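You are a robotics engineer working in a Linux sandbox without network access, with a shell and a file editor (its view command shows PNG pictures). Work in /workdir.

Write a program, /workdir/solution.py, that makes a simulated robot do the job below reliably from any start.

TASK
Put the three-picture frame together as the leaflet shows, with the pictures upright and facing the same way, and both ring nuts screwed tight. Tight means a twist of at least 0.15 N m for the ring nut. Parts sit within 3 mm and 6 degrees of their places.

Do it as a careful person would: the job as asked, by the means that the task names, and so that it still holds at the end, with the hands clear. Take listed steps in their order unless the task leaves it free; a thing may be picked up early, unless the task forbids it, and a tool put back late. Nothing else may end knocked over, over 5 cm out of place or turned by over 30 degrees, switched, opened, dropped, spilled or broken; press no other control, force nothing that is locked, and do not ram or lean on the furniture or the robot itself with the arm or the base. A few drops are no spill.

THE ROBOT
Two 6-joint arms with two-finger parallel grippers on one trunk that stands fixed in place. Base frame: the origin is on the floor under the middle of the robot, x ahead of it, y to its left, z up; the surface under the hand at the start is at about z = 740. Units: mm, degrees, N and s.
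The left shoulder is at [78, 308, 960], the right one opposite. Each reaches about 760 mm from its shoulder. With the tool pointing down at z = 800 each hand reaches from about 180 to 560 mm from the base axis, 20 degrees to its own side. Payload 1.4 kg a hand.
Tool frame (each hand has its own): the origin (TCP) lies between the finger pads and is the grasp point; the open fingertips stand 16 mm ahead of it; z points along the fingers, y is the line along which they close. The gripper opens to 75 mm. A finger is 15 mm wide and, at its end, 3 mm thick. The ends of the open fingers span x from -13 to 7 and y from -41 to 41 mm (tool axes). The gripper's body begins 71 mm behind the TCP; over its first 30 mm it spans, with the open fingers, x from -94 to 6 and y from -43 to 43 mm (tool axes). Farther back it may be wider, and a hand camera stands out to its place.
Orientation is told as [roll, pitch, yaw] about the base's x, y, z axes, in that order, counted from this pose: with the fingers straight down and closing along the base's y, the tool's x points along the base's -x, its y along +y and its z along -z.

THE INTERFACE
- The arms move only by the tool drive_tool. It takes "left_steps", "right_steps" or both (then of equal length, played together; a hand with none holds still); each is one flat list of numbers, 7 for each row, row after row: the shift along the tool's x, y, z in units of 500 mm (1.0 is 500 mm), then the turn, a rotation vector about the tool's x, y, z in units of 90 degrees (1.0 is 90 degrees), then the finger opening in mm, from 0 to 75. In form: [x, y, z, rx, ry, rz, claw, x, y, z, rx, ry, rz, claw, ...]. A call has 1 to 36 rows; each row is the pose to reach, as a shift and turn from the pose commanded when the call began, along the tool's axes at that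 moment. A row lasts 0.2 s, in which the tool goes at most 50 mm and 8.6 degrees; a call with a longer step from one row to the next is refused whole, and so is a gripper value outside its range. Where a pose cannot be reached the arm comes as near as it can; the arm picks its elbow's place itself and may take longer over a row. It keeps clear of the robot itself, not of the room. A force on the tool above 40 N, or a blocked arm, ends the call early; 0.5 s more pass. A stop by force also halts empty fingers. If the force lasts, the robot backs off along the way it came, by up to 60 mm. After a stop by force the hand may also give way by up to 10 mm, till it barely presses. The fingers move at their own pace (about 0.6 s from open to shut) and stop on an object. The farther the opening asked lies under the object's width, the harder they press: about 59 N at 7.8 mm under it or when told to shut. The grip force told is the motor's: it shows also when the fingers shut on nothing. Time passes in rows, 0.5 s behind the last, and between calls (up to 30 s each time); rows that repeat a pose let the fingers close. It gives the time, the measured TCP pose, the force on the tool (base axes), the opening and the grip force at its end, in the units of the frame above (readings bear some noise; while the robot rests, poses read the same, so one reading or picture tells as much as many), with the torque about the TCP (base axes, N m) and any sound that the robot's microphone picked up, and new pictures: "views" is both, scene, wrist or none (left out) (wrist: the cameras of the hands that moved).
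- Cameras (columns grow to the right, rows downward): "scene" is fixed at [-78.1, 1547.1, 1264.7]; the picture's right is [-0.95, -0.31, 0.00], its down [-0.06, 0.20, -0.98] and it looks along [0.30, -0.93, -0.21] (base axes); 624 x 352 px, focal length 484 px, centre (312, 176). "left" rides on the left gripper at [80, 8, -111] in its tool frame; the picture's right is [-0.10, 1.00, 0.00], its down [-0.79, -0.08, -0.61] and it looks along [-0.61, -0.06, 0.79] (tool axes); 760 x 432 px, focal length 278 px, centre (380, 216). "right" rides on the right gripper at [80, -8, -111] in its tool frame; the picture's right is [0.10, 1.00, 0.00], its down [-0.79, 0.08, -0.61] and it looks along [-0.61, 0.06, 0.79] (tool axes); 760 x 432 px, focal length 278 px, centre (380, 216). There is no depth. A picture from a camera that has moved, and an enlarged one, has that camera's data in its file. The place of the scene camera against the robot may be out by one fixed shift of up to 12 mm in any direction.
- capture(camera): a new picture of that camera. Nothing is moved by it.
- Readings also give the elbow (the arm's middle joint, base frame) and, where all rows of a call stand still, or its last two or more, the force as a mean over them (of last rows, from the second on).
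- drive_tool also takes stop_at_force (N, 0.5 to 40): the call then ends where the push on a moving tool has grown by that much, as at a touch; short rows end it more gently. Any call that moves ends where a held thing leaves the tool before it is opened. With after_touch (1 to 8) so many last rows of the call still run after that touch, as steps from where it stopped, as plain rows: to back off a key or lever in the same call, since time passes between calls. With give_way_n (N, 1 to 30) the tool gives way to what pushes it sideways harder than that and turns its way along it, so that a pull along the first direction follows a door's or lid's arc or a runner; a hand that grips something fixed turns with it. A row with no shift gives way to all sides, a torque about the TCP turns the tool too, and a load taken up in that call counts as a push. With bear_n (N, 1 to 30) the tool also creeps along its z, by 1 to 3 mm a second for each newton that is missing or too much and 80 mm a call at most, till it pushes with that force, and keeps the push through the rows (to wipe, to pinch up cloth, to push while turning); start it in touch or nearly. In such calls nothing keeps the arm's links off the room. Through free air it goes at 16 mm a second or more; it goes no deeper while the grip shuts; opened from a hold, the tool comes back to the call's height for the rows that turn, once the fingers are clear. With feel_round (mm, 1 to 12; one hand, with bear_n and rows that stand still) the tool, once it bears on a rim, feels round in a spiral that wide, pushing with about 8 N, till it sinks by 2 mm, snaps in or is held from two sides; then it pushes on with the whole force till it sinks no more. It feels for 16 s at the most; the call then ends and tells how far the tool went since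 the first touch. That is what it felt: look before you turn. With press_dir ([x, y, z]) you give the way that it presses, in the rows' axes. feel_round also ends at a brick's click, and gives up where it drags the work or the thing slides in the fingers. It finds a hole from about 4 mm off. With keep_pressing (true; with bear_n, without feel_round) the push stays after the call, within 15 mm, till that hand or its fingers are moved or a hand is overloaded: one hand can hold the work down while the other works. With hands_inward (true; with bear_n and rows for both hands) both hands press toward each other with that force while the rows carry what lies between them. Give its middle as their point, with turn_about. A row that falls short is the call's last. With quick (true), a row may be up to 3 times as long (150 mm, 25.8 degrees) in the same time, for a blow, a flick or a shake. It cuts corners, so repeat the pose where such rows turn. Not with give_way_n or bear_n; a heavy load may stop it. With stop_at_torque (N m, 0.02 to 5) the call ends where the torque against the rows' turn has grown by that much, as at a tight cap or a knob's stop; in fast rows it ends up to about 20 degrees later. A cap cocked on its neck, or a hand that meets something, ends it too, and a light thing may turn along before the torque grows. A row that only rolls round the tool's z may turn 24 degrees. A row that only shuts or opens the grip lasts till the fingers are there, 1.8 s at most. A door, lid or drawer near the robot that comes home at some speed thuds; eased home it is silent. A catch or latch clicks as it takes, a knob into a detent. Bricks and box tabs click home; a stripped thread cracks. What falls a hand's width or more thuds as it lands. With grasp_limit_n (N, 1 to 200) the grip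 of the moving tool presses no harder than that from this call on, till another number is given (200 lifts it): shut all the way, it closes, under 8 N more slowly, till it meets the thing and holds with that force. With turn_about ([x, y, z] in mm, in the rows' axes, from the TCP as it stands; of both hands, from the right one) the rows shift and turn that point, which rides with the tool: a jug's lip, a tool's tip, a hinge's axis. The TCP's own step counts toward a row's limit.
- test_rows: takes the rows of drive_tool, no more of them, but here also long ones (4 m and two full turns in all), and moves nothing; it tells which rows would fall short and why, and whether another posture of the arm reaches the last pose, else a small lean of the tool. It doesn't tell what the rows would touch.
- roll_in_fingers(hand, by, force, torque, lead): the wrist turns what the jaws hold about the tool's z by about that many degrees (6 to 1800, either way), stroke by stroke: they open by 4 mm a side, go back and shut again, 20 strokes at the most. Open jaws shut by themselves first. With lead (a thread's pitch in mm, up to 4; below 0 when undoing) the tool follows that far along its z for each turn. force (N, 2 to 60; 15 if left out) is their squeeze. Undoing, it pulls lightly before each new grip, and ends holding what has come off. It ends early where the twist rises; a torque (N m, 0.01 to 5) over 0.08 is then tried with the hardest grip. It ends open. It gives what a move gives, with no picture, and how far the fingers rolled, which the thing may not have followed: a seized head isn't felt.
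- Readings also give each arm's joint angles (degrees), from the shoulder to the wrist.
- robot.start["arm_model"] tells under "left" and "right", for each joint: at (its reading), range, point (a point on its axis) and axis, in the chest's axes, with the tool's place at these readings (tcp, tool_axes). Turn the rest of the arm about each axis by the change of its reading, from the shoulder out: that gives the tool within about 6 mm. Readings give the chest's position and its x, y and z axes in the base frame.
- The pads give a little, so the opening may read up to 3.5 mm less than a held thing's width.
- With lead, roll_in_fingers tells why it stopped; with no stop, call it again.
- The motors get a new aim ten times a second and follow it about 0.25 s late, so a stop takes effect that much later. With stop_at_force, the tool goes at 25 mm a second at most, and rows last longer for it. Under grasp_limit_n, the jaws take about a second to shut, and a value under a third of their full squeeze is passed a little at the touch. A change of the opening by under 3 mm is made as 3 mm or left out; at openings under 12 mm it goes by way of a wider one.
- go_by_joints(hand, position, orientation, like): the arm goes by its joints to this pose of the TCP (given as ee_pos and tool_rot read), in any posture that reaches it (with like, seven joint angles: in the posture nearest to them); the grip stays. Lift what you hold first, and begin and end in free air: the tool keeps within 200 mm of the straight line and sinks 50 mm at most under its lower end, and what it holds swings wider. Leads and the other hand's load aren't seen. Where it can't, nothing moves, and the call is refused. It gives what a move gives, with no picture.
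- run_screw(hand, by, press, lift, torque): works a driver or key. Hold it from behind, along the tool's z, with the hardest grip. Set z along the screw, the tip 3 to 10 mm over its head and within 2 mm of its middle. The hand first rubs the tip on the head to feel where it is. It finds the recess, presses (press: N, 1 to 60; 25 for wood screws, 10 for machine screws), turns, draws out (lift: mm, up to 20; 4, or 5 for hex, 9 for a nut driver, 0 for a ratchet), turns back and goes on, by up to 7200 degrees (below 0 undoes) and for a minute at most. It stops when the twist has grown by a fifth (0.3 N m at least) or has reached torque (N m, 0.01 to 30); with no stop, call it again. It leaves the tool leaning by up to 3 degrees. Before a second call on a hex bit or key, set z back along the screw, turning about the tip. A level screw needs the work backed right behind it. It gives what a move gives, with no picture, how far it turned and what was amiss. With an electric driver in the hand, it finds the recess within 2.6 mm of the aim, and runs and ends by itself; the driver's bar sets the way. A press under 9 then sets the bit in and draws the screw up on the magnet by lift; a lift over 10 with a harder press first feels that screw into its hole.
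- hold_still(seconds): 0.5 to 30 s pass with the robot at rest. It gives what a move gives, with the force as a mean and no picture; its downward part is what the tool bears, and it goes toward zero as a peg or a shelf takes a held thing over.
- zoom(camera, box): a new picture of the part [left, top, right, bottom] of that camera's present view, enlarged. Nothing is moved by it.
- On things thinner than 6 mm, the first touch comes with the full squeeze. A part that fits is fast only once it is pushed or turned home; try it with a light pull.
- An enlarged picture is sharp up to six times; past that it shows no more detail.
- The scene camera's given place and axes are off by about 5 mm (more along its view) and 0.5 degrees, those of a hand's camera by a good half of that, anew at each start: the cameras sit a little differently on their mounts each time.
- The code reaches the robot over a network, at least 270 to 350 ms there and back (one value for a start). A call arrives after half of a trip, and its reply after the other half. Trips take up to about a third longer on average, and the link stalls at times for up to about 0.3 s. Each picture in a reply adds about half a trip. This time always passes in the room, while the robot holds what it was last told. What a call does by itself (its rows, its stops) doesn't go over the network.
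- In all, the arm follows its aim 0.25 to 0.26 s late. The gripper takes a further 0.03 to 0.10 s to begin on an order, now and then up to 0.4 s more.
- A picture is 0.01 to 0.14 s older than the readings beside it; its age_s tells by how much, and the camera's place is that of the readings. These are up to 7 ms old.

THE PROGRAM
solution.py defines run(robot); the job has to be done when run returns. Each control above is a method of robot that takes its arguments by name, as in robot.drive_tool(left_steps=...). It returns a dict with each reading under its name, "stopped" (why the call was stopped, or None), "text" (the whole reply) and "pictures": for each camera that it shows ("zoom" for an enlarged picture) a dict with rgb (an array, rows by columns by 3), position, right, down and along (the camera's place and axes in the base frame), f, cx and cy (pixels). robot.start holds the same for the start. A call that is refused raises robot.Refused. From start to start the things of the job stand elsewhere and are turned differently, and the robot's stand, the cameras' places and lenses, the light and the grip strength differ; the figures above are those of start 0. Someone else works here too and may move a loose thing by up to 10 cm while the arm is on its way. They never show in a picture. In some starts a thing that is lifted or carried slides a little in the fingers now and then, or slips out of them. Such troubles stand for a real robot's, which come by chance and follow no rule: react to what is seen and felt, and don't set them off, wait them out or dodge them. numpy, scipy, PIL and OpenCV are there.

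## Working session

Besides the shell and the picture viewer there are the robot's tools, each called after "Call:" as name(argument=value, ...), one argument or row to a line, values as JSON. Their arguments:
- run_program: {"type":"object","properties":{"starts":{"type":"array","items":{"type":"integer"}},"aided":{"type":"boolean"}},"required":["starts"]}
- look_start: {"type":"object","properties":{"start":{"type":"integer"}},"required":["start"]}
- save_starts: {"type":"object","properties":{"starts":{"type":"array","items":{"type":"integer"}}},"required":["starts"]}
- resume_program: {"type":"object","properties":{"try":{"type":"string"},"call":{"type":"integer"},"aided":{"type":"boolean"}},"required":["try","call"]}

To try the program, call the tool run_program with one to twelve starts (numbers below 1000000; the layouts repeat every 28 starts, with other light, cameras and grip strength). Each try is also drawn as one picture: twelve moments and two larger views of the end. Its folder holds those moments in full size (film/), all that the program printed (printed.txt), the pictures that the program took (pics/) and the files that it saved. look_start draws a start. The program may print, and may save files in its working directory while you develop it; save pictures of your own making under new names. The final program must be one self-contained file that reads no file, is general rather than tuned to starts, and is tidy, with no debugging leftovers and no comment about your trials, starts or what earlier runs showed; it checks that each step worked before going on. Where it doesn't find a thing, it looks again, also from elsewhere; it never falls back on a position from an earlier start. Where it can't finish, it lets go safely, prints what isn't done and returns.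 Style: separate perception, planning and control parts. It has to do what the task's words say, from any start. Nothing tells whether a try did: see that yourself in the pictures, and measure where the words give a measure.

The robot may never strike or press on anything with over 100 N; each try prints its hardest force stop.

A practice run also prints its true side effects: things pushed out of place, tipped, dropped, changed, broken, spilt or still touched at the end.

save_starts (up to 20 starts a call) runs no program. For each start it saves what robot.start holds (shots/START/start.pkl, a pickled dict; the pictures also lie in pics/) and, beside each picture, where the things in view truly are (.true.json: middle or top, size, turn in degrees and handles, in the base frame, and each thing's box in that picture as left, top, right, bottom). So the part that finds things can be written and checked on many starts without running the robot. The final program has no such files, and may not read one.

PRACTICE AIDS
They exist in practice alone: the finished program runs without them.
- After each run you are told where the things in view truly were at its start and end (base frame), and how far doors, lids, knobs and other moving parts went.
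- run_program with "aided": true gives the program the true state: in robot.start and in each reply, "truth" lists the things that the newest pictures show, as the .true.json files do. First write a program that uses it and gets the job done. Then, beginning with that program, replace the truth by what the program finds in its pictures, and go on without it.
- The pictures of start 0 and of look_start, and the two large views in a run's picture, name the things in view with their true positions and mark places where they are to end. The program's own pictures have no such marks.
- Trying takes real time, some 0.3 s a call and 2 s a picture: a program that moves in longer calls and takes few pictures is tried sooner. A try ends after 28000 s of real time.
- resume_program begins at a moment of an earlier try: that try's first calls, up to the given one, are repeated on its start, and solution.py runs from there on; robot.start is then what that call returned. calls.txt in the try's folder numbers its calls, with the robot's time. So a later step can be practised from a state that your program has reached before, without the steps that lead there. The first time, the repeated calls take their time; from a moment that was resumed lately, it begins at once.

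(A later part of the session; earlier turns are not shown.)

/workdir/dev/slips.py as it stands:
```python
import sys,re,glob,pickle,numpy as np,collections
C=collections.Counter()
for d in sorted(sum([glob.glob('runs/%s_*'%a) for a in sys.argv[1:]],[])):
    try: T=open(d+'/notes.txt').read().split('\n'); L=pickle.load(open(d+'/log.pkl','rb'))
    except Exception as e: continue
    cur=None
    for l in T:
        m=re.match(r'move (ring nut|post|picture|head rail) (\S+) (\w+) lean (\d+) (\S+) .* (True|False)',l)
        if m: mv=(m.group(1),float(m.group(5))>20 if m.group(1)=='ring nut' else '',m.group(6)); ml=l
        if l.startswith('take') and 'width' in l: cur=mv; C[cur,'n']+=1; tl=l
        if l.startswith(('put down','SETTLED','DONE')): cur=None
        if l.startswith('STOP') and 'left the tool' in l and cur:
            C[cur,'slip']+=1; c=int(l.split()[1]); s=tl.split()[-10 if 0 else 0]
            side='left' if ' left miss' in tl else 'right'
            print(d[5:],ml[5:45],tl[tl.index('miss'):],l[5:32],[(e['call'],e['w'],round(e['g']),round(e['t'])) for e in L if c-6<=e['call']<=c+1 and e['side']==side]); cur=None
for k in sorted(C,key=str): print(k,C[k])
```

```bash
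cd /workdir && python3 dev/slips.py 057 | cut -c1-250; for s in 182 184; do echo == $s; W=130 ./nt 057_start$s | grep 'TROUBLE\|CRASH\|STOP\|KEY\|ROUTE\|DONE\|^move\|^take\|dragged\|ring nut score' | sed -n '/DONE.*head rail/,$p' | cut -c1-140; done
```

```text
057_start173 ring nut 0.30 left lean 73 24.00 [462.49 miss [-1.72 -0.58 -1.22 -0.13 0.02 -0.01] width 22.80 450 stopped in row 8 (left  [(444, 42.4, 0, 744), (446, 42.4, 0, 746), (447, 22.8, 51, 747), (448, 22.8, 51, 749)]
057_start178 ring nut 0.28 left lean 73 24.00 [470.97 miss [-1.04 -1.25 0.42 0.25 -0.13 -0.29] width 22.00 427 stopped in row 9 (left  [(421, 22.0, 59, 745), (424, 22.0, 58, 750), (425, 22.0, 59, 753), (426, 22.0, 60, 755)]
057_start178 ring nut 0.30 left lean 73 24.00 [471.77 miss [-0.21 -0.43 0.77 -0.08 0.11 -0.11] width 22.40 587 stopped in row 5 (left  [(581, 42.3, 0, 1078), (583, 42.3, 0, 1080), (584, 22.4, 59, 1082), (585, 22.4, 59, 1084)]
057_start181 ring nut 0.30 left lean 73 24.00 [468.24 miss [0.36 -0.65 0.91 0.52 -0.35 -0.13] width 22.30 502 stopped in row 4 (left  [(496, 41.8, 0, 806), (498, 41.8, 0, 808), (500, 41.8, 0, 811), (501, 22.3, 60, 812)]
057_start181 ring nut 0.31 right lean 73 24.00 [465.9 miss [-0.90 -0.54 -0.13 -0.15 0.17 -0.09] width 22.30 728 stopped in row 4 (right [(725, 4.0, 60, 1329), (726, 4.0, 60, 1332), (727, 4.0, 60, 1335)]
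057_start182 ring nut 0.26 left lean 73 24.00 [459.80 miss [-0.39 -0.68 0.37 0.40 -0.27 0.13] width 22.40 451 stopped in row 9 (left  [(445, 42.0, 0, 722), (447, 42.0, 0, 724), (448, 22.4, 50, 726), (449, 22.4, 50, 727)]
057_start182 ring nut 0.28 left lean 73 24.00 [463.63 miss [-1.64 0.84 -0.47 -0.29 -0.25 -0.24] width 22.40 511 stopped in row 8 (left  [(508, 22.4, 50, 857)]
057_start182 ring nut 1.12 right lean 104 16.00 [360. miss [-1.32 -2.84 -0.89 0.45 0.18 -0.25] width 15.40 558 stopped in row 4 (right [(552, 25.6, 0, 947), (554, 25.6, 0, 949), (556, 25.6, 0, 951), (557, 15.4, 50, 952)]
057_start182 ring nut 0.32 right lean 73 24.00 [468.8 miss [-1.94 0.10 -0.72 -0.32 -0.11 -0.20] width 22.80 619 stopped in row 4 (right [(613, 42.2, 0, 1058), (615, 42.2, 0, 1061), (617, 42.2, 0, 1063), (618, 22.8, 50, 1064)]
057_start182 ring nut 0.58 left lean 73 24.00 [467.63 miss [-2.31 -0.30 -0.27 0.39 -0.11 -0.24] width 22.40 807 stopped in row 21 (left [(801, 42.2, 0, 1504), (803, 42.2, 0, 1506), (804, 22.4, 50, 1508), (805, 22.4, 50, 1510)]
057_start184 head rail 0.12 right lean 20 34.00 [458. miss [0.29 0.47 -0.34 -0.32 -0.21 0.46] width 33.60 396 stopped in row 4 (right [(390, 56.0, 0, 708), (392, 56.0, 0, 710), (394, 56.0, 0, 713), (395, 33.6, 54, 714)]
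057_start184 head rail 0.54 right lean 10 34.00 [458. miss [-0.14 -0.77 0.15 0.16 -0.04 -0.46] width 33.60 442 stopped in row 1 (right [(436, 56.0, 0, 822), (438, 56.0, 0, 825), (439, 33.6, 54, 826), (440, 34.2, 0, 828)]
057_start184 ring nut 0.29 right lean 73 24.00 [459.8 miss [-2.10 0.13 -1.08 -0.09 -0.43 0.08] width 22.30 727 stopped in row 31 (righ [(721, 40.9, 0, 1502), (723, 40.9, 0, 1504), (724, 22.3, 54, 1506), (725, 22.3, 54, 1507)]
(('head rail', '', 'True'), 'n') 12
(('head rail', '', 'True'), 'slip') 2
(('picture', '', 'True'), 'n') 30
(('post', '', 'False'), 'n') 29
(('post', '', 'True'), 'n') 40
(('ring nut', False, 'False'), 'n') 32
(('ring nut', False, 'False'), 'slip') 1
(('ring nut', False, 'True'), 'n') 3
(('ring nut', True, 'False'), 'n') 2
(('ring nut', True, 'True'), 'n') 26
(('ring nut', True, 'True'), 'slip') 10
== 182
DONE c420 t669 the head rail
D v471 l ring nut score 0.82  sup [0.87 0.87 0.87] 51 at 508,343 tilt 0 dz -0 true 14
move ring nut 1.00 left lean 105 16.00 [355.27 16.27 751.13] False
take ring nut left miss [-0.34 -0.18 0.37 -0.06 -0.44 -0.15] width 15.60
move ring nut 0.26 left lean 73 24.00 [459.80 -125.11 867.87] True
take ring nut left miss [-0.39 -0.68 0.37 0.40 -0.27 0.13] width 22.40
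STOP 451 stopped in row 9 (left hand): the held thing left the tool; the commanded pose is now the measured one
TROUBLE c452 the left arm was stopped: stopped in row 9 (left hand): the held thing left the tool; the commanded pose is now the m
D v520 l ring nut score 0.85  sup [0.85 0.85 0.84] 44 at 625,202 tilt 1 dz -7 true 8
D v521 l ring nut score 0.48  sup [0.86 0.84 0.84] 46 at 397,-5 tilt 30 dz -6 true 12
D v579 r ring nut score 0.74  sup [0.90 0.90 0.90] 51 at 394,-11 tilt 31 dz -3 true 18
move ring nut 1.13 left lean 117 16.00 [462.60 361.26 756.22] False
take ring nut left miss [-0.16 1.79 -1.42 0.04 -0.13 -0.27] width 15.20
move ring nut 0.28 left lean 73 24.00 [463.63 -125.30 867.84] True
take ring nut left miss [-1.64 0.84 -0.47 -0.29 -0.25 -0.24] width 22.40
STOP 511 stopped in row 8 (left hand): the held thing left the tool; the commanded pose is now the measured one
KEY 511 heard thud
TROUBLE c512 the left arm was stopped: stopped in row 8 (left hand): the held thing left the tool; the commanded pose is now the m
D v650 l ring nut score 0.85  sup [0.83 0.82 0.75] 44 at 631,199 tilt 1 dz -6 true 3
D v651 l ring nut score 0.70  sup [0.80 0.80 0.79] 48 at 409,-161 tilt 11 dz -4 true 10
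D v708 r ring nut score 0.75  sup [0.76 0.76 0.76] 48 at 412,-164 tilt 13 dz -6 true 12
move ring nut 1.12 right lean 104 16.00 [360.57 -55.18 751.48] False
take ring nut right miss [-1.32 -2.84 -0.89 0.45 0.18 -0.25] width 15.40
STOP 558 stopped in row 4 (right hand): the held thing left the tool; the commanded pose is now the measured one
TROUBLE c559 the right arm was stopped: stopped in row 4 (right hand): the held thing left the tool; the commanded pose is now the
D v763 l ring nut score 0.81  sup [0.87 0.87 0.87] 44 at 628,199 tilt 1 dz -7 true 5
D v764 l ring nut score 0.77  sup [0.79 0.79 0.78] 48 at 406,-167 tilt 12 dz -3 true 8
D v821 r ring nut score 0.80  sup [0.86 0.86 0.86] 50 at 412,-173 tilt 12 dz -3 true 13
move ring nut 1.01 right lean 119 16.00 [363.64 -55.36 754.22] False
take ring nut right miss [-0.29 0.07 0.15 -0.19 -0.24 -0.10] width 15.20
move ring nut 0.32 right lean 73 24.00 [468.83 -127.42 870.27] True
take ring nut right miss [-1.94 0.10 -0.72 -0.32 -0.11 -0.20] width 22.80
STOP 619 stopped in row 4 (right hand): the held thing left the tool; the commanded pose is now the measured one
TROUBLE c620 the right arm was stopped: stopped in row 4 (right hand): the held thing left the tool; the commanded pose is now the
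D v881 l ring nut score 0.84  sup [0.82 0.82 0.82] 44 at 634,202 tilt 1 dz -4 true 1
D v882 l ring nut score 0.57  sup [0.85 0.85 0.85] 48 at 352,-44 tilt 2 dz -4 true 15
D v939 r ring nut score 0.63  sup [0.82 0.82 0.81] 50 at 352,-41 tilt 2 dz -4 true 12
move ring nut 0.75 right lean 73 24.00 [468.20 -127.53 869.45] True
take ring nut right miss [-0.63 -0.14 -0.54 -0.21 -0.24 0.10] width 22.80
DONE c691 t1198 putting on the right ring nut
DONE c775 t1454 running down the right ring nut
D v1032 l ring nut score 0.76  sup [0.88 0.88 0.88] 51 at 634,205 tilt 0 dz -4 true 4
move ring nut 1.36 left lean 129 17.88 [361.54 14.04 751.15] False
take ring nut left miss [0.92 2.77 -0.24 -0.02 -0.33 -0.13] width 14.40
move ring nut 0.58 left lean 73 24.00 [467.63 154.53 867.97] True
take ring nut left miss [-2.31 -0.30 -0.27 0.39 -0.11 -0.24] width 22.40
STOP 807 stopped in row 21 (left hand): the held thing left the tool; the commanded pose is now the measured one
KEY 807 heard thud
TROUBLE c808 the left arm was stopped: stopped in row 21 (left hand): the held thing left the tool; the commanded pose is now the 
D v1081 l ring nut score 0.62  sup [0.80 0.80 0.80] 46 at 391,61 tilt 11 dz -7 true 4
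D v1139 l ring nut score 0.64  sup [0.89 0.89 0.88] 50 at 391,58 tilt 10 dz -5 true 3
move ring nut 0.47 left lean 73 24.00 [467.13 153.95 868.02] True
take ring nut left miss [-0.59 0.34 1.30 0.08 0.16 -0.18] width 22.20
DONE c857 t1611 putting on the left ring nut
DONE c1015 t1972 tightening the left ring nut
DONE c1085 t2083 tightening the right ring nut
== 184
DONE c557 t1074 the head rail
D v588 l ring nut score 0.58  sup [0.83 0.83 0.83] 50 at 523,130 tilt 1 dz 1 true 5
move ring nut 1.09 left lean 75 16.00 [447.24 197.03 756.14] False
take ring nut left miss [-3.04 -1.82 -1.17 -0.10 -0.59 0.25] width 15.40
move ring nut 0.39 left lean 73 24.00 [458.01 -274.84 867.91] True
take ring nut left miss [-0.18 -3.01 -0.22 0.45 -0.32 0.28] width 22.30
DONE c616 t1187 putting on the right ring nut
DONE c696 t1445 running down the right ring nut
D v683 l ring nut score 0.83  sup [0.84 0.84 0.84] 52 at 631,202 tilt 1 dz -3 true 9
move ring nut 1.48 left lean 140 17.88 [353.46 -203.26 750.93] False
take ring nut left miss [-1.24 2.05 -0.49 0.12 -0.18 -0.35] width 14.20
move ring nut 0.29 right lean 73 24.00 [459.88 7.05 867.83] True
take ring nut right miss [-2.10 0.13 -1.08 -0.09 -0.43 0.08] width 22.30
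STOP 727 stopped in row 31 (right hand): the held thing left the tool; the commanded pose is now the measured one
KEY 727 heard thud
TROUBLE c728 the right arm was stopped: stopped in row 31 (right hand): the held thing left the tool; the commanded pose is now th
D v731 l ring nut score 0.81  sup [0.75 0.75 0.52] 35 at 619,268 tilt 27 dz 3 true 1
D v732 l ring nut score 0.48 LOST sup [0.38 0.35 0.30] 29 at 415,253 tilt 19 dz 2 true 206
D v733 l ring nut score 0.38 LOST sup [0.28 0.26 0.25] 43 at 400,151 tilt 20 dz 0 true 250
D v734 l ring nut score 0.26 LOST sup [0.33 0.30 0.29] 41 at 409,169 tilt 21 dz 6 true 233
D v736 l ring nut score 0.41 LOST sup [0.28 0.26 0.24] 33 at 613,205 tilt 22 dz -1 true 64
D v737 l ring nut score 0.29 LOST sup [0.27 0.26 0.23] 35 at 601,112 tilt 23 dz -1 true 158
D v741 l ring nut score 0.76  sup [0.81 0.71 0.48] 32 at 619,265 tilt 30 dz 11 true 4
D v791 l ring nut score 0.79  sup [0.69 0.61 0.54] 38 at 613,262 tilt 31 dz 9 true 10
  dragged [-27.50 47.63 0.00] [-23.05 46.99 -1.89]
D v799 l ring nut score 0.74  sup [0.80 0.68 0.65] 34 at 613,265 tilt 31 dz 10 true 8
  dragged [-27.50 47.63 0.00] [-20.80 48.59 -0.77]
D v807 l ring nut score 0.83  sup [0.69 0.65 0.62] 35 at 613,268 tilt 30 dz 7 true 7
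  dragged [-27.50 47.63 0.00] [-21.98 49.19 -0.79]
D v815 l ring nut score 0.79  sup [0.83 0.83 0.83] 40 at 607,268 tilt 31 dz 6 true 13
move ring nut 4.80 left lean 152 17.88 [444.61 196.81 756.12] False
take ring nut left miss [-19.68 -18.94 -13.38 2.57 -2.92 1.02]
TROUBLE c825 the fingers do not get around the ring nut 
D v863 l ring nut score 0.82  sup [0.80 0.76 0.53] 34 at 610,274 tilt 28 dz -2 true 11
D v917 l ring nut score 0.77  sup [0.71 0.70 0.60] 38 at 607,271 tilt 31 dz 8 true 13
  dragged [-27.50 47.63 0.00] [-21.02 48.09 -1.26]
D v925 l ring nut score 0.77  sup [0.79 0.79 0.67] 34 at 607,274 tilt 31 dz 7 true 14
  dragged [-27.50 47.63 0.00] [-23.11 49.21 -2.81]
D v933 l ring nut score 0.80  sup [0.84 0.84 0.67] 40 at 604,277 tilt 31 dz 6 true 18
  dragged [-27.50 47.63 0.00] [-21.70 48.40 -0.08]
D v941 l ring nut score 0.75  sup [0.78 0.76 0.65] 33 at 604,277 tilt 31 dz 7 true 18
move ring nut 5.05 left lean 152 17.88 [445.17 201.42 756.21] False
take ring nut left miss [-20.88 -18.69 -13.58 3.02 -3.41 0.86]
TROUBLE c916 the fingers do not get around the ring nut 
KEY 918 left hand out of reach, approached as far as the arm can row 1 (row 1: the arm can't take that pose from this posture; sho
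D v989 l ring nut score 0.79  sup [0.74 0.74 0.57] 33 at 607,280 tilt 25 dz 6 true 17
D v990 l ring nut score 0.49 LOST sup [0.43 0.42 0.38] 31 at 406,262 tilt 7 dz 1 true 214
D v991 l ring nut score 0.40 LOST sup [0.31 0.28 0.28] 42 at 394,169 tilt 20 dz -0 true 247
D v993 l ring nut score 0.46  sup [0.58 0.42 0.32] 15 at 601,217 tilt 33 dz 2 true 55
D v994 l ring nut score 0.33 LOST sup [0.28 0.24 0.23] 38 at 598,124 tilt 9 dz 2 true 147
D v995 l ring nut score 0.26 LOST sup [0.30 0.28 0.23] 34 at 592,145 tilt 24 dz 3 true 127
D v999 l ring nut score 0.79  sup [0.77 0.55 0.50] 32 at 610,277 tilt 24 dz 8 true 13
D v1049 l ring nut score 0.76  sup [0.70 0.56 0.41] 38 at 604,277 tilt 31 dz 7 true 18
  dragged [-27.50 47.63 0.00] [-26.22 45.53 -7.41]
D v1057 l ring nut score 0.96 LOST sup [0.55 0.54 0.52] 40 at 604,289 tilt 18 dz -4 true 17
D v1062 l ring nut score 0.67  sup [0.63 0.62 0.57] 38 at 604,289 tilt 30 dz 7 true 17
D v1066 l ring nut score 0.94  sup [0.56 0.51 0.50] 43 at 607,280 tilt 5 dz 6 true 12
D v1067 l ring nut score 0.30 LOST sup [0.49 0.46 0.45] 41 at 598,298 tilt 6 dz 4 true 28
TROUBLE c969 the ring nut is not where it was 
D v1107 l ring nut score 0.68  sup [0.57 0.57 0.54] 38 at 607,286 tilt 19 dz 3 true 13
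D v1108 l ring nut score 0.49 LOST sup [0.36 0.35 0.28] 36 at 406,262 tilt 7 dz -1 true 214
D v1109 l ring nut score 0.43 LOST sup [0.31 0.30 0.26] 41 at 394,169 tilt 20 dz 3 true 251
D v1110 l ring nut score 0.27 LOST sup [0.38 0.37 0.36] 30 at 397,244 tilt 10 dz -3 true 225
D v1112 l ring nut score 0.93  sup [0.59 0.59 0.48] 42 at 610,283 tilt 26 dz 3 true 9
D v1113 l ring nut score 0.36 LOST sup [0.37 0.34 0.32] 36 at 586,109 tilt 25 dz 4 true 174
D v1114 l ring nut score 0.35 LOST sup [0.30 0.29 0.28] 20 at 598,211 tilt 23 dz 2 true 72
D v1115 l ring nut score 0.26  sup [0.58 0.51 0.45] 42 at 601,301 tilt 26 dz 5 true 28
D v1119 l ring nut score 0.99 LOST sup [0.49 0.49 0.40] 42 at 610,286 tilt 17 dz 5 true 11
D v1120 l ring nut score 0.43 LOST sup [0.27 0.27 0.23] 34 at 595,112 tilt 12 dz 6 true 170
D v1121 l ring nut score 0.32 LOST sup [0.30 0.21 0.21] 37 at 604,94 tilt 7 dz 2 true 187
D v1161 r ring nut score 0.62 LOST sup [0.33 0.29 0.28] 41 at 541,-461 tilt 6 dz -1 true 205
D v1162 r ring nut score 0.28 LOST sup [0.31 0.30 0.27] 38 at 592,163 tilt 31 dz 4 true 120
D v1166 r ring nut score 0.38 LOST sup [0.19 0.18 0.18] 29 at 619,-440 tilt 27 dz 1 true 229
D v1173 l ring nut score 0.93 LOST sup [0.54 0.47 0.46] 39 at 607,286 tilt 25 dz 2 true 13
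D v1175 l ring nut score 0.91  sup [0.59 0.59 0.59] 46 at 613,280 tilt 17 dz 8 true 6
D v1176 l ring nut score 0.33  sup [0.63 0.61 0.61] 43 at 598,295 tilt 35 dz 8 true 26
D v1180 l ring nut score 0.95  sup [0.63 0.56 0.50] 38 at 607,286 tilt 22 dz 7 true 13
D v1186 r ring nut score 0.34 LOST sup [0.41 0.39 0.36] 48 at 444,11 tilt 16 dz -2 true 284
D v1190 r ring nut score 0.28 LOST sup [0.30 0.27 0.23] 33 at 613,-389 tilt 17 dz 1 true 189
D v1198 l ring nut score 0.85 LOST sup [0.54 0.53 0.53] 40 at 610,286 tilt 7 dz 8 true 11
D v1199 l ring nut score 0.39 LOST sup [0.24 0.23 0.21] 34 at 589,115 tilt 20 dz 1 true 168
D v1200 l ring nut score 0.33 LOST sup [0.24 0.24 0.24] 34 at 460,82 tilt 3 dz -0 true 254
D v1201 l ring nut score 0.31 LOST sup [0.25 0.25 0.24] 44 at 490,79 tilt 8 dz 1 true 239
D v1202 l ring nut score 0.30 LOST sup [0.23 0.22 0.22] 37 at 598,97 tilt 5 dz 1 true 184
D v1203 l ring nut score 0.29 LOST sup [0.38 0.38 0.30] 24 at 550,298 tilt 11 dz 1 true 71
D v1204 l ring nut score 0.27 LOST sup [0.25 0.24 0.22] 47 at 439,85 tilt 6 dz 1 true 265
D v1208 l ring nut score 0.75  sup [0.67 0.66 0.62] 32 at 607,289 tilt 21 dz 10 true 15
D v1213 l ring nut score 0.84 LOST sup [0.54 0.53 0.49] 46 at 601,286 tilt 25 dz 6 true 19
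D v1218 l ring nut score 0.81  sup [0.60 0.54 0.41] 46 at 601,283 tilt 39 dz 7 true 18
D v1219 l ring nut score 0.32  sup [0.62 0.59 0.53] 45 at 619,292 tilt 35 dz 8 true 12
D v1224 l ring nut score 0.79  sup [0.65 0.61 0.49] 49 at 604,283 tilt 18 dz 6 true 15
< truncated 18 characters > score 0.27  sup [0.63 0.40 0.39] 46 at 622,292 tilt 21 dz 6 true 12
TROUBLE c1047 the ring nut is not where it was 
D v1265 l ring nut score 0.71  sup [0.57 0.52 0.49] 38 at 607,289 tilt 21 dz 5 true 15
D v1266 l ring nut score 0.49 LOST sup [0.39 0.38 0.36] 31 at 406,262 tilt 19 dz 4 true 214
D v1267 l ring nut score 0.38 LOST sup [0.33 0.30 0.27] 43 at 394,160 tilt 20 dz 4 true 255
D v1269 l ring nut score 0.88  sup [0.89 0.59 0.47] 41 at 613,286 tilt 23 dz 5 true 8
D v1270 l ring nut score 0.36 LOST sup [0.33 0.30 0.27] 24 at 604,211 tilt 22 dz 1 true 71
D v1271 l ring nut score 0.30 LOST sup [0.22 0.19 0.19] 34 at 589,118 tilt 23 dz -1 true 165
D v1275 l ring nut score 0.94  sup [0.57 0.49 0.43] 36 at 610,286 tilt 28 dz 9 true 11
D v1276 l ring nut score 0.43 LOST sup [0.25 0.22 0.20] 37 at 601,106 tilt 8 dz 2 true 175
D v1277 l ring nut score 0.29 LOST sup [0.22 0.19 0.18] 45 at 589,124 tilt 17 dz 4 true 159
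D v1317 r ring nut score 0.62 LOST sup [0.27 0.25 0.24] 39 at 541,-467 tilt 11 dz -1 true 210
D v1318 r ring nut score 0.37 LOST sup [0.28 0.27 0.27] 38 at 538,-446 tilt 13 dz 1 true 190
D v1319 r ring nut score 0.27 LOST sup [0.37 0.29 0.23] 21 at 592,163 tilt 7 dz 1 true 120
D v1323 r ring nut score 0.37 LOST sup [0.34 0.25 0.20] 31 at 619,-437 tilt 25 dz 1 true 226
D v1330 l ring nut score 0.93 LOST sup [0.51 0.49 0.41] 38 at 607,286 tilt 20 dz -2 true 13
D v1332 l ring nut score 0.82  sup [0.63 0.62 0.61] 46 at 610,280 tilt 17 dz 10 true 9
D v1336 l ring nut score 0.92 LOST sup [0.55 0.50 0.44] 43 at 607,286 tilt 23 dz 8 true 13
D v1342 r ring nut score 0.40 LOST sup [0.47 0.35 0.35] 50 at 444,8 tilt 13 dz -0 true 281
D v1346 r ring nut score 0.30 LOST sup [0.36 0.25 0.25] 29 at 613,-383 tilt 32 dz 9 true 186
D v1351 r ring nut score 0.26 LOST sup [0.45 0.38 0.34] 39 at 444,8 tilt 12 dz 2 true 281
D v1355 l ring nut score 0.82  sup [0.58 0.54 0.49] 38 at 610,286 tilt 17 dz -5 true 11
D v1356 l ring nut score 0.36 LOST sup [0.31 0.25 0.24] 40 at 598,106 tilt 9 dz 1 true 175
D v1357 l ring nut score 0.33 LOST sup [0.24 0.24 0.21] 45 at 469,79 tilt 5 dz 0 true 251
D v1358 l ring nut score 0.31 LOST sup [0.25 0.24 0.22] 44 at 493,76 tilt 9 dz 1 true 240
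D v1359 l ring nut score 0.29 LOST sup [0.24 0.24 0.24] 45 at 448,85 tilt 6 dz 1 true 259
D v1360 l ring nut score 0.28 LOST sup [0.29 0.28 0.21] 33 at 586,124 tilt 20 dz -1 true 159
D v1361 l ring nut score 0.28 LOST sup [0.35 0.30 0.29] 29 at 556,301 tilt 9 dz 0 true 66
D v1362 l ring nut score 0.26 LOST sup [0.31 0.27 0.25] 44 at 226,-137 tilt 23 dz 3 true 274
D v1366 l ring nut score 0.76  sup [0.64 0.58 0.47] 33 at 607,289 tilt 21 dz 9 true 15
D v1368 l ring nut score 0.90  sup [0.58 0.55 0.55] 43 at 616,277 tilt 30 dz 9 true 4
D v1369 l ring nut score 0.46  sup [0.63 0.62 0.55] 43 at 607,295 tilt 32 dz 10 true 19
D v1371 l ring nut score 0.92 LOST sup [0.52 0.51 0.50] 37 at 616,277 tilt 14 dz 2 true 4
D v1372 l ring nut score 0.43  sup [0.56 0.49 0.45] 43 at 607,295 tilt 25 dz 11 true 19
D v1384 r ring nut score 0.34 LOST sup [0.25 0.24 0.24] 39 at 571,-569 tilt 15 dz 1 true 316
D v1385 r ring nut score 0.27 LOST sup [0.21 0.20 0.19] 32 at 622,-467 tilt 25 dz 2 true 251
TROUBLE c1133 no ring nut is to be seen 
D v1428 l ring nut score 0.67  sup [0.56 0.49 0.49] 37 at 610,289 tilt 19 dz 2 true 13
D v1429 l ring nut score 0.48 LOST sup [0.37 0.36 0.30] 35 at 406,262 tilt 19 dz 3 true 214
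D v1430 l ring nut score 0.40 LOST sup [0.30 0.29 0.25] 47 at 394,169 tilt 5 dz 1 true 251
D v1431 l ring nut score 0.26 LOST sup [0.37 0.30 0.26] 35 at 397,244 tilt 15 dz 1 true 225
D v1433 l ring nut score 0.92  sup [0.57 0.54 0.53] 40 at 613,286 tilt 19 dz 8 true 8
D v1434 l ring nut score 0.35 LOST sup [0.36 0.32 0.30] 24 at 601,211 tilt 20 dz 2 true 71
D v1435 l ring nut score 0.33 LOST sup [0.30 0.30 0.27] 34 at 586,112 tilt 22 dz 3 true 171
D v1439 l ring nut score 0.89 LOST sup [0.50 0.48 0.45] 38 at 613,286 tilt 3 dz 0 true 8
D v1440 l ring nut score 0.43 LOST sup [0.27 0.22 0.20] 38 at 598,106 tilt 10 dz 0 true 175
D v1441 l ring nut score 0.30 LOST sup [0.24 0.22 0.20] 34 at 589,124 tilt 22 dz 3 true 159
D v1442 l ring nut score 0.27 LOST sup [0.47 0.47 0.46] 43 at 592,286 tilt 4 dz -2 true 28
D v1443 l ring nut score 0.26 LOST sup [0.27 0.23 0.21] 35 at 607,88 tilt 7 dz 3 true 192
D v1483 r ring nut score 0.65 LOST sup [0.27 0.25 0.25] 41 at 538,-455 tilt 11 dz -4 true 198
D v1484 r ring nut score 0.49 LOST sup [0.26 0.25 0.24] 43 at 541,-476 tilt 4 dz -1 true 219
D v1488 r ring nut score 0.37 LOST sup [0.34 0.22 0.18] 30 at 616,-440 tilt 24 dz 1 true 227
D v1495 l ring nut score 0.86 LOST sup [0.48 0.46 0.45] 42 at 607,286 tilt 24 dz 0 true 13
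D v1497 l ring nut score 0.86  sup [0.61 0.59 0.59] 44 at 610,280 tilt 34 dz 7 true 9
D v1498 l ring nut score 0.35  sup [0.64 0.60 0.60] 43 at 595,295 tilt 36 dz 9 true 28
D v1502 l ring nut score 0.94  sup [0.62 0.50 0.46] 41 at 610,286 tilt 23 dz 11 true 11
D v1508 r ring nut score 0.38 LOST sup [0.42 0.35 0.32] 44 at 444,8 tilt 12 dz -1 true 281
D v1512 r ring nut score 0.29 LOST sup [0.32 0.32 0.25] 30 at 613,-383 tilt 18 dz 2 true 186
D v1517 r ring nut score 0.26 LOST sup [0.39 0.33 0.33] 43 at 444,5 tilt 18 dz 0 true 278
D v1521 l ring nut score 0.80 LOST sup [0.50 0.50 0.49] 38 at 610,286 tilt 27 dz 0 true 11
D v1522 l ring nut score 0.37 LOST sup [0.29 0.24 0.21] 41 at 592,112 tilt 8 dz 3 true 170
D v1523 l ring nut score 0.30 LOST sup [0.24 0.24 0.22] 44 at 469,79 tilt 10 dz -0 true 251
D v1524 l ring nut score 0.30 LOST sup [0.28 0.26 0.22] 37 at 601,94 tilt 6 dz 1 true 187
D v1525 l ring nut score 0.27 LOST sup [0.35 0.31 0.29] 29 at 559,298 tilt 7 dz 0 true 63
D v1529 l ring nut score 0.75  sup [0.67 0.65 0.45] 33 at 607,289 tilt 21 dz 8 true 15
D v1534 l ring nut score 0.88  sup [0.60 0.57 0.51] 45 at 604,286 tilt 33 dz 8 true 16
D v1539 l ring nut score 0.81  sup [0.58 0.51 0.46] 45 at 607,286 tilt 27 dz 6 true 13
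D v1544 l ring nut score 0.81  sup [0.58 0.48 0.43] 51 at 604,283 tilt 14 dz 8 true 15
TROUBLE c1208 the ring nut is not where it was 
D v1584 l ring nut score 0.72  sup [0.64 0.57 0.55] 36 at 613,289 tilt 19 dz 7 true 11
D v1585 l ring nut score 0.45 LOST sup [0.33 0.29 0.27] 35 at 406,259 tilt 18 dz 1 true 214
D v1586 l ring nut score 0.42 LOST sup [0.30 0.30 0.26] 41 at 394,169 tilt 20 dz 6 true 251
D v1587 l ring nut score 0.25  sup [0.56 0.56 0.40] 38 at 595,280 tilt 16 dz 4 true 24
D v1589 l ring nut score 0.91  sup [0.57 0.57 0.48] 43 at 610,286 tilt 28 dz 4 true 11
D v1590 l ring nut score 0.36 LOST sup [0.40 0.34 0.22] 20 at 601,214 tilt 2 dz -1 true 68
D v1591 l ring nut score 0.32 LOST sup [0.31 0.30 0.21] 38 at 586,115 tilt 23 dz 4 true 168
D v1595 l ring nut score 0.99  sup [0.58 0.49 0.46] 37 at 610,286 tilt 24 dz 5 true 11
D v1596 l ring nut score 0.43 LOST sup [0.29 0.24 0.19] 41 at 598,106 tilt 9 dz 5 true 175
D v1597 l ring nut score 0.28 LOST sup [0.30 0.26 0.16] 35 at 589,124 tilt 22 dz 2 true 159
D v1637 r ring nut score 0.62 LOST sup [0.35 0.30 0.27] 41 at 544,-461 tilt 15 dz 0 true 206
D v1638 r ring nut score 0.28 LOST sup [0.30 0.28 0.26] 38 at 589,160 tilt 31 dz 6 true 124
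D v1639 r ring nut score 0.25 LOST sup [0.33 0.29 0.28] 40 at 538,-440 tilt 14 dz 3 true 184
D v1643 r ring nut score 0.38 LOST sup [0.32 0.24 0.21] 29 at 616,-437 tilt 25 dz 0 true 224
D v1650 l ring nut score 0.91 LOST sup [0.55 0.45 0.42] 41 at 607,286 tilt 28 dz 4 true 13
D v1652 l ring nut score 0.83  sup [0.91 0.83 0.62] 46 at 613,280 tilt 17 dz 13 true 6
D v1653 l ring nut score 0.26  sup [0.62 0.61 0.49] 46 at 601,298 tilt 23 dz 12 true 25
D v1657 l ring nut score 0.94  sup [0.57 0.51 0.44] 41 at 610,286 tilt 28 dz 6 true 11
D v1663 r ring nut score 0.36 LOST sup [0.49 0.43 0.43] 46 at 444,2 tilt 11 dz -1 true 275
D v1667 r ring nut score 0.30 LOST sup [0.38 0.26 0.26] 33 at 613,-386 tilt 16 dz -1 true 187
D v1675 l ring nut score 0.80  sup [0.59 0.54 0.53] 38 at 610,286 tilt 18 dz -7 true 11
D v1676 l ring nut score 0.36 LOST sup [0.27 0.24 0.19] 37 at 598,109 tilt 6 dz 1 true 172
D v1677 l ring nut score 0.32 LOST sup [0.26 0.23 0.19] 34 at 589,127 tilt 20 dz -2 true 156
D v1678 l ring nut score 0.30 LOST sup [0.25 0.24 0.21] 44 at 463,79 tilt 10 dz 1 true 254
D v1679 l ring nut score 0.27 LOST sup [0.42 0.32 0.31] 28 at 556,298 tilt 3 dz 1 true 66
D v1683 l ring nut score 0.76  sup [0.63 0.63 0.59] 36 at 607,289 tilt 24 dz 7 true 15
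D v1685 l ring nut score 0.89 LOST sup [0.54 0.54 0.53] 42 at 616,280 tilt 18 dz 11 true 3
D v1686 l ring nut score 0.28  sup [0.63 0.49 0.48] 43 at 607,298 tilt 32 dz 10 true 22
D v1688 l ring nut score 0.93  sup [0.56 0.55 0.49] 46 at 616,277 tilt 38 dz 18 true 4
D v1689 l ring nut score 0.50  sup [0.59 0.54 0.52] 43 at 607,295 tilt 33 dz 11 true 19
D v1693 r ring nut score 0.26 LOST sup [0.20 0.18 0.18] 30 at 610,-398 tilt 6 dz 0 true 193
D v1702 r ring nut score 0.35 LOST sup [0.26 0.24 0.24] 40 at 571,-572 tilt 9 dz 1 true 319
TROUBLE c1292 no ring nut is to be seen 
D v1745 l ring nut score 0.70  sup [0.62 0.61 0.58] 36 at 610,289 tilt 22 dz 7 true 13
D v1746 l ring nut score 0.44 LOST sup [0.38 0.30 0.30] 37 at 406,259 tilt 19 dz 3 true 214
D v1747 l ring nut score 0.42 LOST sup [0.31 0.30 0.27] 47 at 394,169 tilt 10 dz 1 true 251
D v1749 l ring nut score 0.98  sup [0.66 0.63 0.50] 37 at 613,286 tilt 21 dz 8 true 8
D v1750 l ring nut score 0.38 LOST sup [0.31 0.29 0.29] 23 at 607,208 tilt 22 dz -0 true 73
D v1751 l ring nut score 0.26 LOST sup [0.34 0.19 0.19] 38 at 589,121 tilt 22 dz 5 true 162
D v1755 l ring nut score 0.92 LOST sup [0.49 0.49 0.41] 43 at 613,286 tilt 17 dz 5 true 8
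D v1756 l ring nut score 0.44 LOST sup [0.25 0.20 0.19] 39 at 598,109 tilt 9 dz 2 true 172
D v1757 l ring nut score 0.30 LOST sup [0.29 0.23 0.17] 34 at 589,127 tilt 22 dz 4 true 156
D v1797 r ring nut score 0.67 LOST sup [0.28 0.25 0.25] 43 at 541,-467 tilt 7 dz -1 true 210
D v1798 r ring nut score 0.38 LOST sup [0.29 0.28 0.27] 40 at 538,-446 tilt 6 dz 7 true 190
D v1799 r ring nut score 0.27 LOST sup [0.40 0.36 0.30] 38 at 592,163 tilt 32 dz 6 true 120
D v1803 r ring nut score 0.38 LOST sup [0.45 0.24 0.22] 30 at 616,-437 tilt 26 dz 3 true 224
D v1810 l ring nut score 0.90 LOST sup [0.50 0.43 0.41] 41 at 607,286 tilt 18 dz -5 true 13
D v1812 l ring nut score 0.81  sup [0.60 0.59 0.58] 46 at 616,277 tilt 17 dz 12 true 4
D v1813 l ring nut score 0.36  sup [0.62 0.62 0.52] 46 at 604,295 tilt 17 dz 14 true 21
D v1817 l ring nut score 0.94 LOST sup [0.52 0.44 0.43] 40 at 613,283 tilt 21 dz 6 true 7
D v1818 l ring nut score 0.37 LOST sup [0.52 0.36 0.36] 44 at 604,301 tilt 17 dz -3 true 26
D v1824 r ring nut score 0.35 LOST sup [0.45 0.41 0.31] 50 at 444,11 tilt 11 dz -1 true 284
D v1828 r ring nut score 0.31 LOST sup [0.38 0.34 0.32] 22 at 616,-383 tilt 14 dz -2 true 188
D v1833 r ring nut score 0.28 LOST sup [0.43 0.34 0.30] 46 at 444,5 tilt 2 dz 3 true 278
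D v1837 l ring nut score 0.80  sup [0.60 0.54 0.52] 37 at 610,286 tilt 16 dz -7 true 11
D v1838 l ring nut score 0.39 LOST sup [0.33 0.25 0.20] 40 at 598,106 tilt 9 dz 3 true 175
D v1839 l ring nut score 0.37 LOST sup [0.24 0.23 0.23] 45 at 457,82 tilt 11 dz 1 true 256
D v1840 l ring nut score 0.32 LOST sup [0.28 0.23 0.23] 34 at 589,124 tilt 20 dz -2 true 159
D v1841 l ring nut score 0.30 LOST sup [0.24 0.23 0.21] 43 at 493,76 tilt 4 dz 0 true 240
D v1842 l ring nut score 0.29 LOST sup [0.37 0.35 0.30] 30 at 556,301 tilt 16 dz 1 true 66
D v1843 l ring nut score 0.27 LOST sup [0.19 0.18 0.18] 34 at 607,88 tilt 14 dz 3 true 192
D v1847 l ring nut score 0.77  sup [0.68 0.65 0.64] 33 at 607,289 tilt 23 dz 10 true 15
D v1852 l ring nut score 0.79 LOST sup [0.53 0.50 0.49] 46 at 604,283 tilt 27 dz 8 true 15
D v1857 l ring nut score 0.84  sup [0.56 0.52 0.51] 46 at 604,289 tilt 14 dz 7 true 17
D v1862 l ring nut score 0.82  sup [0.62 0.56 0.46] 49 at 604,283 tilt 15 dz 9 true 15
TROUBLE c1368 the ring nut is not where it was 
D v1902 l ring nut score 0.72  sup [0.58 0.57 0.54] 38 at 610,289 tilt 18 dz 7 true 13
D v1903 l ring nut score 0.48 LOST sup [0.37 0.34 0.30] 33 at 406,262 tilt 18 dz 4 true 214
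D v1904 l ring nut score 0.41 LOST sup [0.30 0.30 0.28] 41 at 394,169 tilt 20 dz 6 true 251
D v1906 l ring nut score 0.91  sup [0.60 0.56 0.46] 40 at 613,286 tilt 17 dz 3 true 8
D v1907 l ring nut score 0.36 LOST sup [0.37 0.36 0.26] 19 at 607,211 tilt 23 dz -0 true 70
D v1908 l ring nut score 0.29 LOST sup [0.40 0.39 0.31] 34 at 589,118 tilt 22 dz 3 true 165
D v1912 l ring nut score 0.97 LOST sup [0.52 0.50 0.41] 43 at 613,286 tilt 4 dz 2 true 8
D v1913 l ring nut score 0.43 LOST sup [0.29 0.25 0.21] 37 at 601,103 tilt 7 dz 2 true 178
D v1914 l ring nut score 0.36 LOST sup [0.25 0.24 0.21] 40 at 592,121 tilt 7 dz 1 true 161
D v1954 r ring nut score 0.63 LOST sup [0.28 0.26 0.25] 43 at 541,-467 tilt 3 dz 1 true 210
D v1955 r ring nut score 0.35 LOST sup [0.32 0.30 0.27] 37 at 535,-446 tilt 13 dz 2 true 188
D v1959 r ring nut score 0.37 LOST sup [0.21 0.19 0.18] 30 at 616,-440 tilt 26 dz 2 true 227
D v1966 l ring nut score 0.89 LOST sup [0.49 0.48 0.44] 38 at 607,286 tilt 20 dz -1 true 13
D v1968 l ring nut score 0.78  sup [0.63 0.61 0.61] 46 at 616,280 tilt 22 dz 14 true 3
D v1969 l ring nut score 0.31  sup [0.61 0.61 0.49] 46 at 607,298 tilt 17 dz 14 true 22
D v1973 l ring nut score 0.94  sup [0.58 0.56 0.46] 40 at 610,286 tilt 17 dz 4 true 11
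D v1979 r ring nut score 0.40 LOST sup [0.49 0.35 0.34] 41 at 444,8 tilt 15 dz -2 true 281
D v1983 r ring nut score 0.30 LOST sup [0.40 0.35 0.31] 27 at 613,-383 tilt 28 dz 8 true 186
D v1988 r ring nut score 0.26 LOST sup [0.38 0.38 0.38] 45 at 444,5 tilt 7 dz 5 true 278
D v1992 l ring nut score 0.83  sup [0.58 0.53 0.47] 36 at 613,289 tilt 23 dz -13 true 11
D v1993 l ring nut score 0.39 LOST sup [0.24 0.23 0.23] 34 at 589,115 tilt 20 dz -1 true 168
D v1994 l ring nut score 0.33 LOST sup [0.24 0.24 0.21] 43 at 460,82 tilt 6 dz 1 true 254
D v1995 l ring nut score 0.33 LOST sup [0.24 0.24 0.21] 43 at 487,79 tilt 4 dz 1 true 240
D v1996 l ring nut score 0.32 LOST sup [0.28 0.24 0.21] 38 at 598,97 tilt 9 dz 1 true 184
D v1997 l ring nut score 0.26 LOST sup [0.38 0.36 0.31] 27 at 550,298 tilt 14 dz 1 true 71
D v1998 l ring nut score 0.25 LOST sup [0.26 0.24 0.23] 43 at 436,88 tilt 9 dz 1 true 265
D v2002 l ring nut score 0.74  sup [0.64 0.63 0.56] 34 at 607,289 tilt 23 dz 10 true 15
D v2004 l ring nut score 0.90  sup [0.59 0.54 0.54] 43 at 613,277 tilt 28 dz 8 true 7
D v2005 l ring nut score 0.54  sup [0.58 0.57 0.55] 43 at 604,295 tilt 29 dz 10 true 21
D v2007 l ring nut score 0.94 LOST sup [0.54 0.52 0.45] 41 at 613,280 tilt 2 dz 2 true 6
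D v2008 l ring nut score 0.38  sup [0.57 0.55 0.52] 43 at 598,295 tilt 27 dz 9 true 26
D v2020 r ring nut score 0.35 LOST sup [0.30 0.27 0.25] 31 at 571,-572 tilt 3 dz 1 true 319
D v2021 r ring nut score 0.26 LOST sup [0.26 0.21 0.19] 37 at 619,-467 tilt 34 dz 5 true 249
TROUBLE c1453 no ring nut is to be seen 
```

```bash
cd /workdir && python3 dev/crop.py runs/057_start184 55 731 741 791 799 807 815 917 1049 1057 1066 1269 1652; sed -n 12,35p src/dev_base.py | cut -c1-260
```

```text
    VIEWS.append(dict(jpg=shot.jpg, f=shot.f, cx=shot.centre[0] + .5, cy=shot.centre[1] + .5, name=name, side=self.hand.side, expected=seen, doubt=doubt, blockers=bl,
                      seen=f.seen, support=f.support, found=f.found, opening=self.hand.opening, camera=self.hand.camera, reading=self.hand.reading.copy(), call=CALLS[0]))
    note('  v%d' % (len(VIEWS) - 1), self.hand.side[0], name, 'z%.1f' % (shot.f / 278), 'sup %.2f' % f.support, f.pieces, '' if f.found else 'LOST', offset(seen, f.seen), 'sd', np.sqrt(np.diag(doubt)).round(1), '%.1fs' % (time.process_time() - t0))
    return f
Eye.fit = fit_logged
CALLS = [0]; TRUTH = {}
_call = Link.call
def call_logged(self, control, **k):
    CALLS[0] += 1
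    r = _call(self, control, **k)
    if r.get('truth'): TRUTH['last'] = r['truth']
    if r.get('stopped'): note('STOP', CALLS[0], r['stopped'][:110])
    for key in r:
        if not key.startswith(('left_', 'right_', 'chest', 'time', 'text', 'head pan', 'truth', 'pictures', 'stopped')) and 'allow' not in key and key != 'taken' and control != 'zoom': note('KEY', CALLS[0], key, str(r[key])[:150])
    return r
Link.call = call_logged
def dump():
    pickle.dump(VIEWS, open('views.pkl', 'wb')); open('notes.txt', 'w').write('\n'.join(NOTES) + '\n')
def truths(robot):
    T = {}
    for t in robot.start['truth']: T.setdefault(t['name'], []).append(t)
    return T
def true_pose(t, kind, sign=1):
    return pose(t['centre']) @ turn(2, t['yaw'] + 90) @ turn(1, sign * t['tilt']) @ pose(-kind.middle)
```

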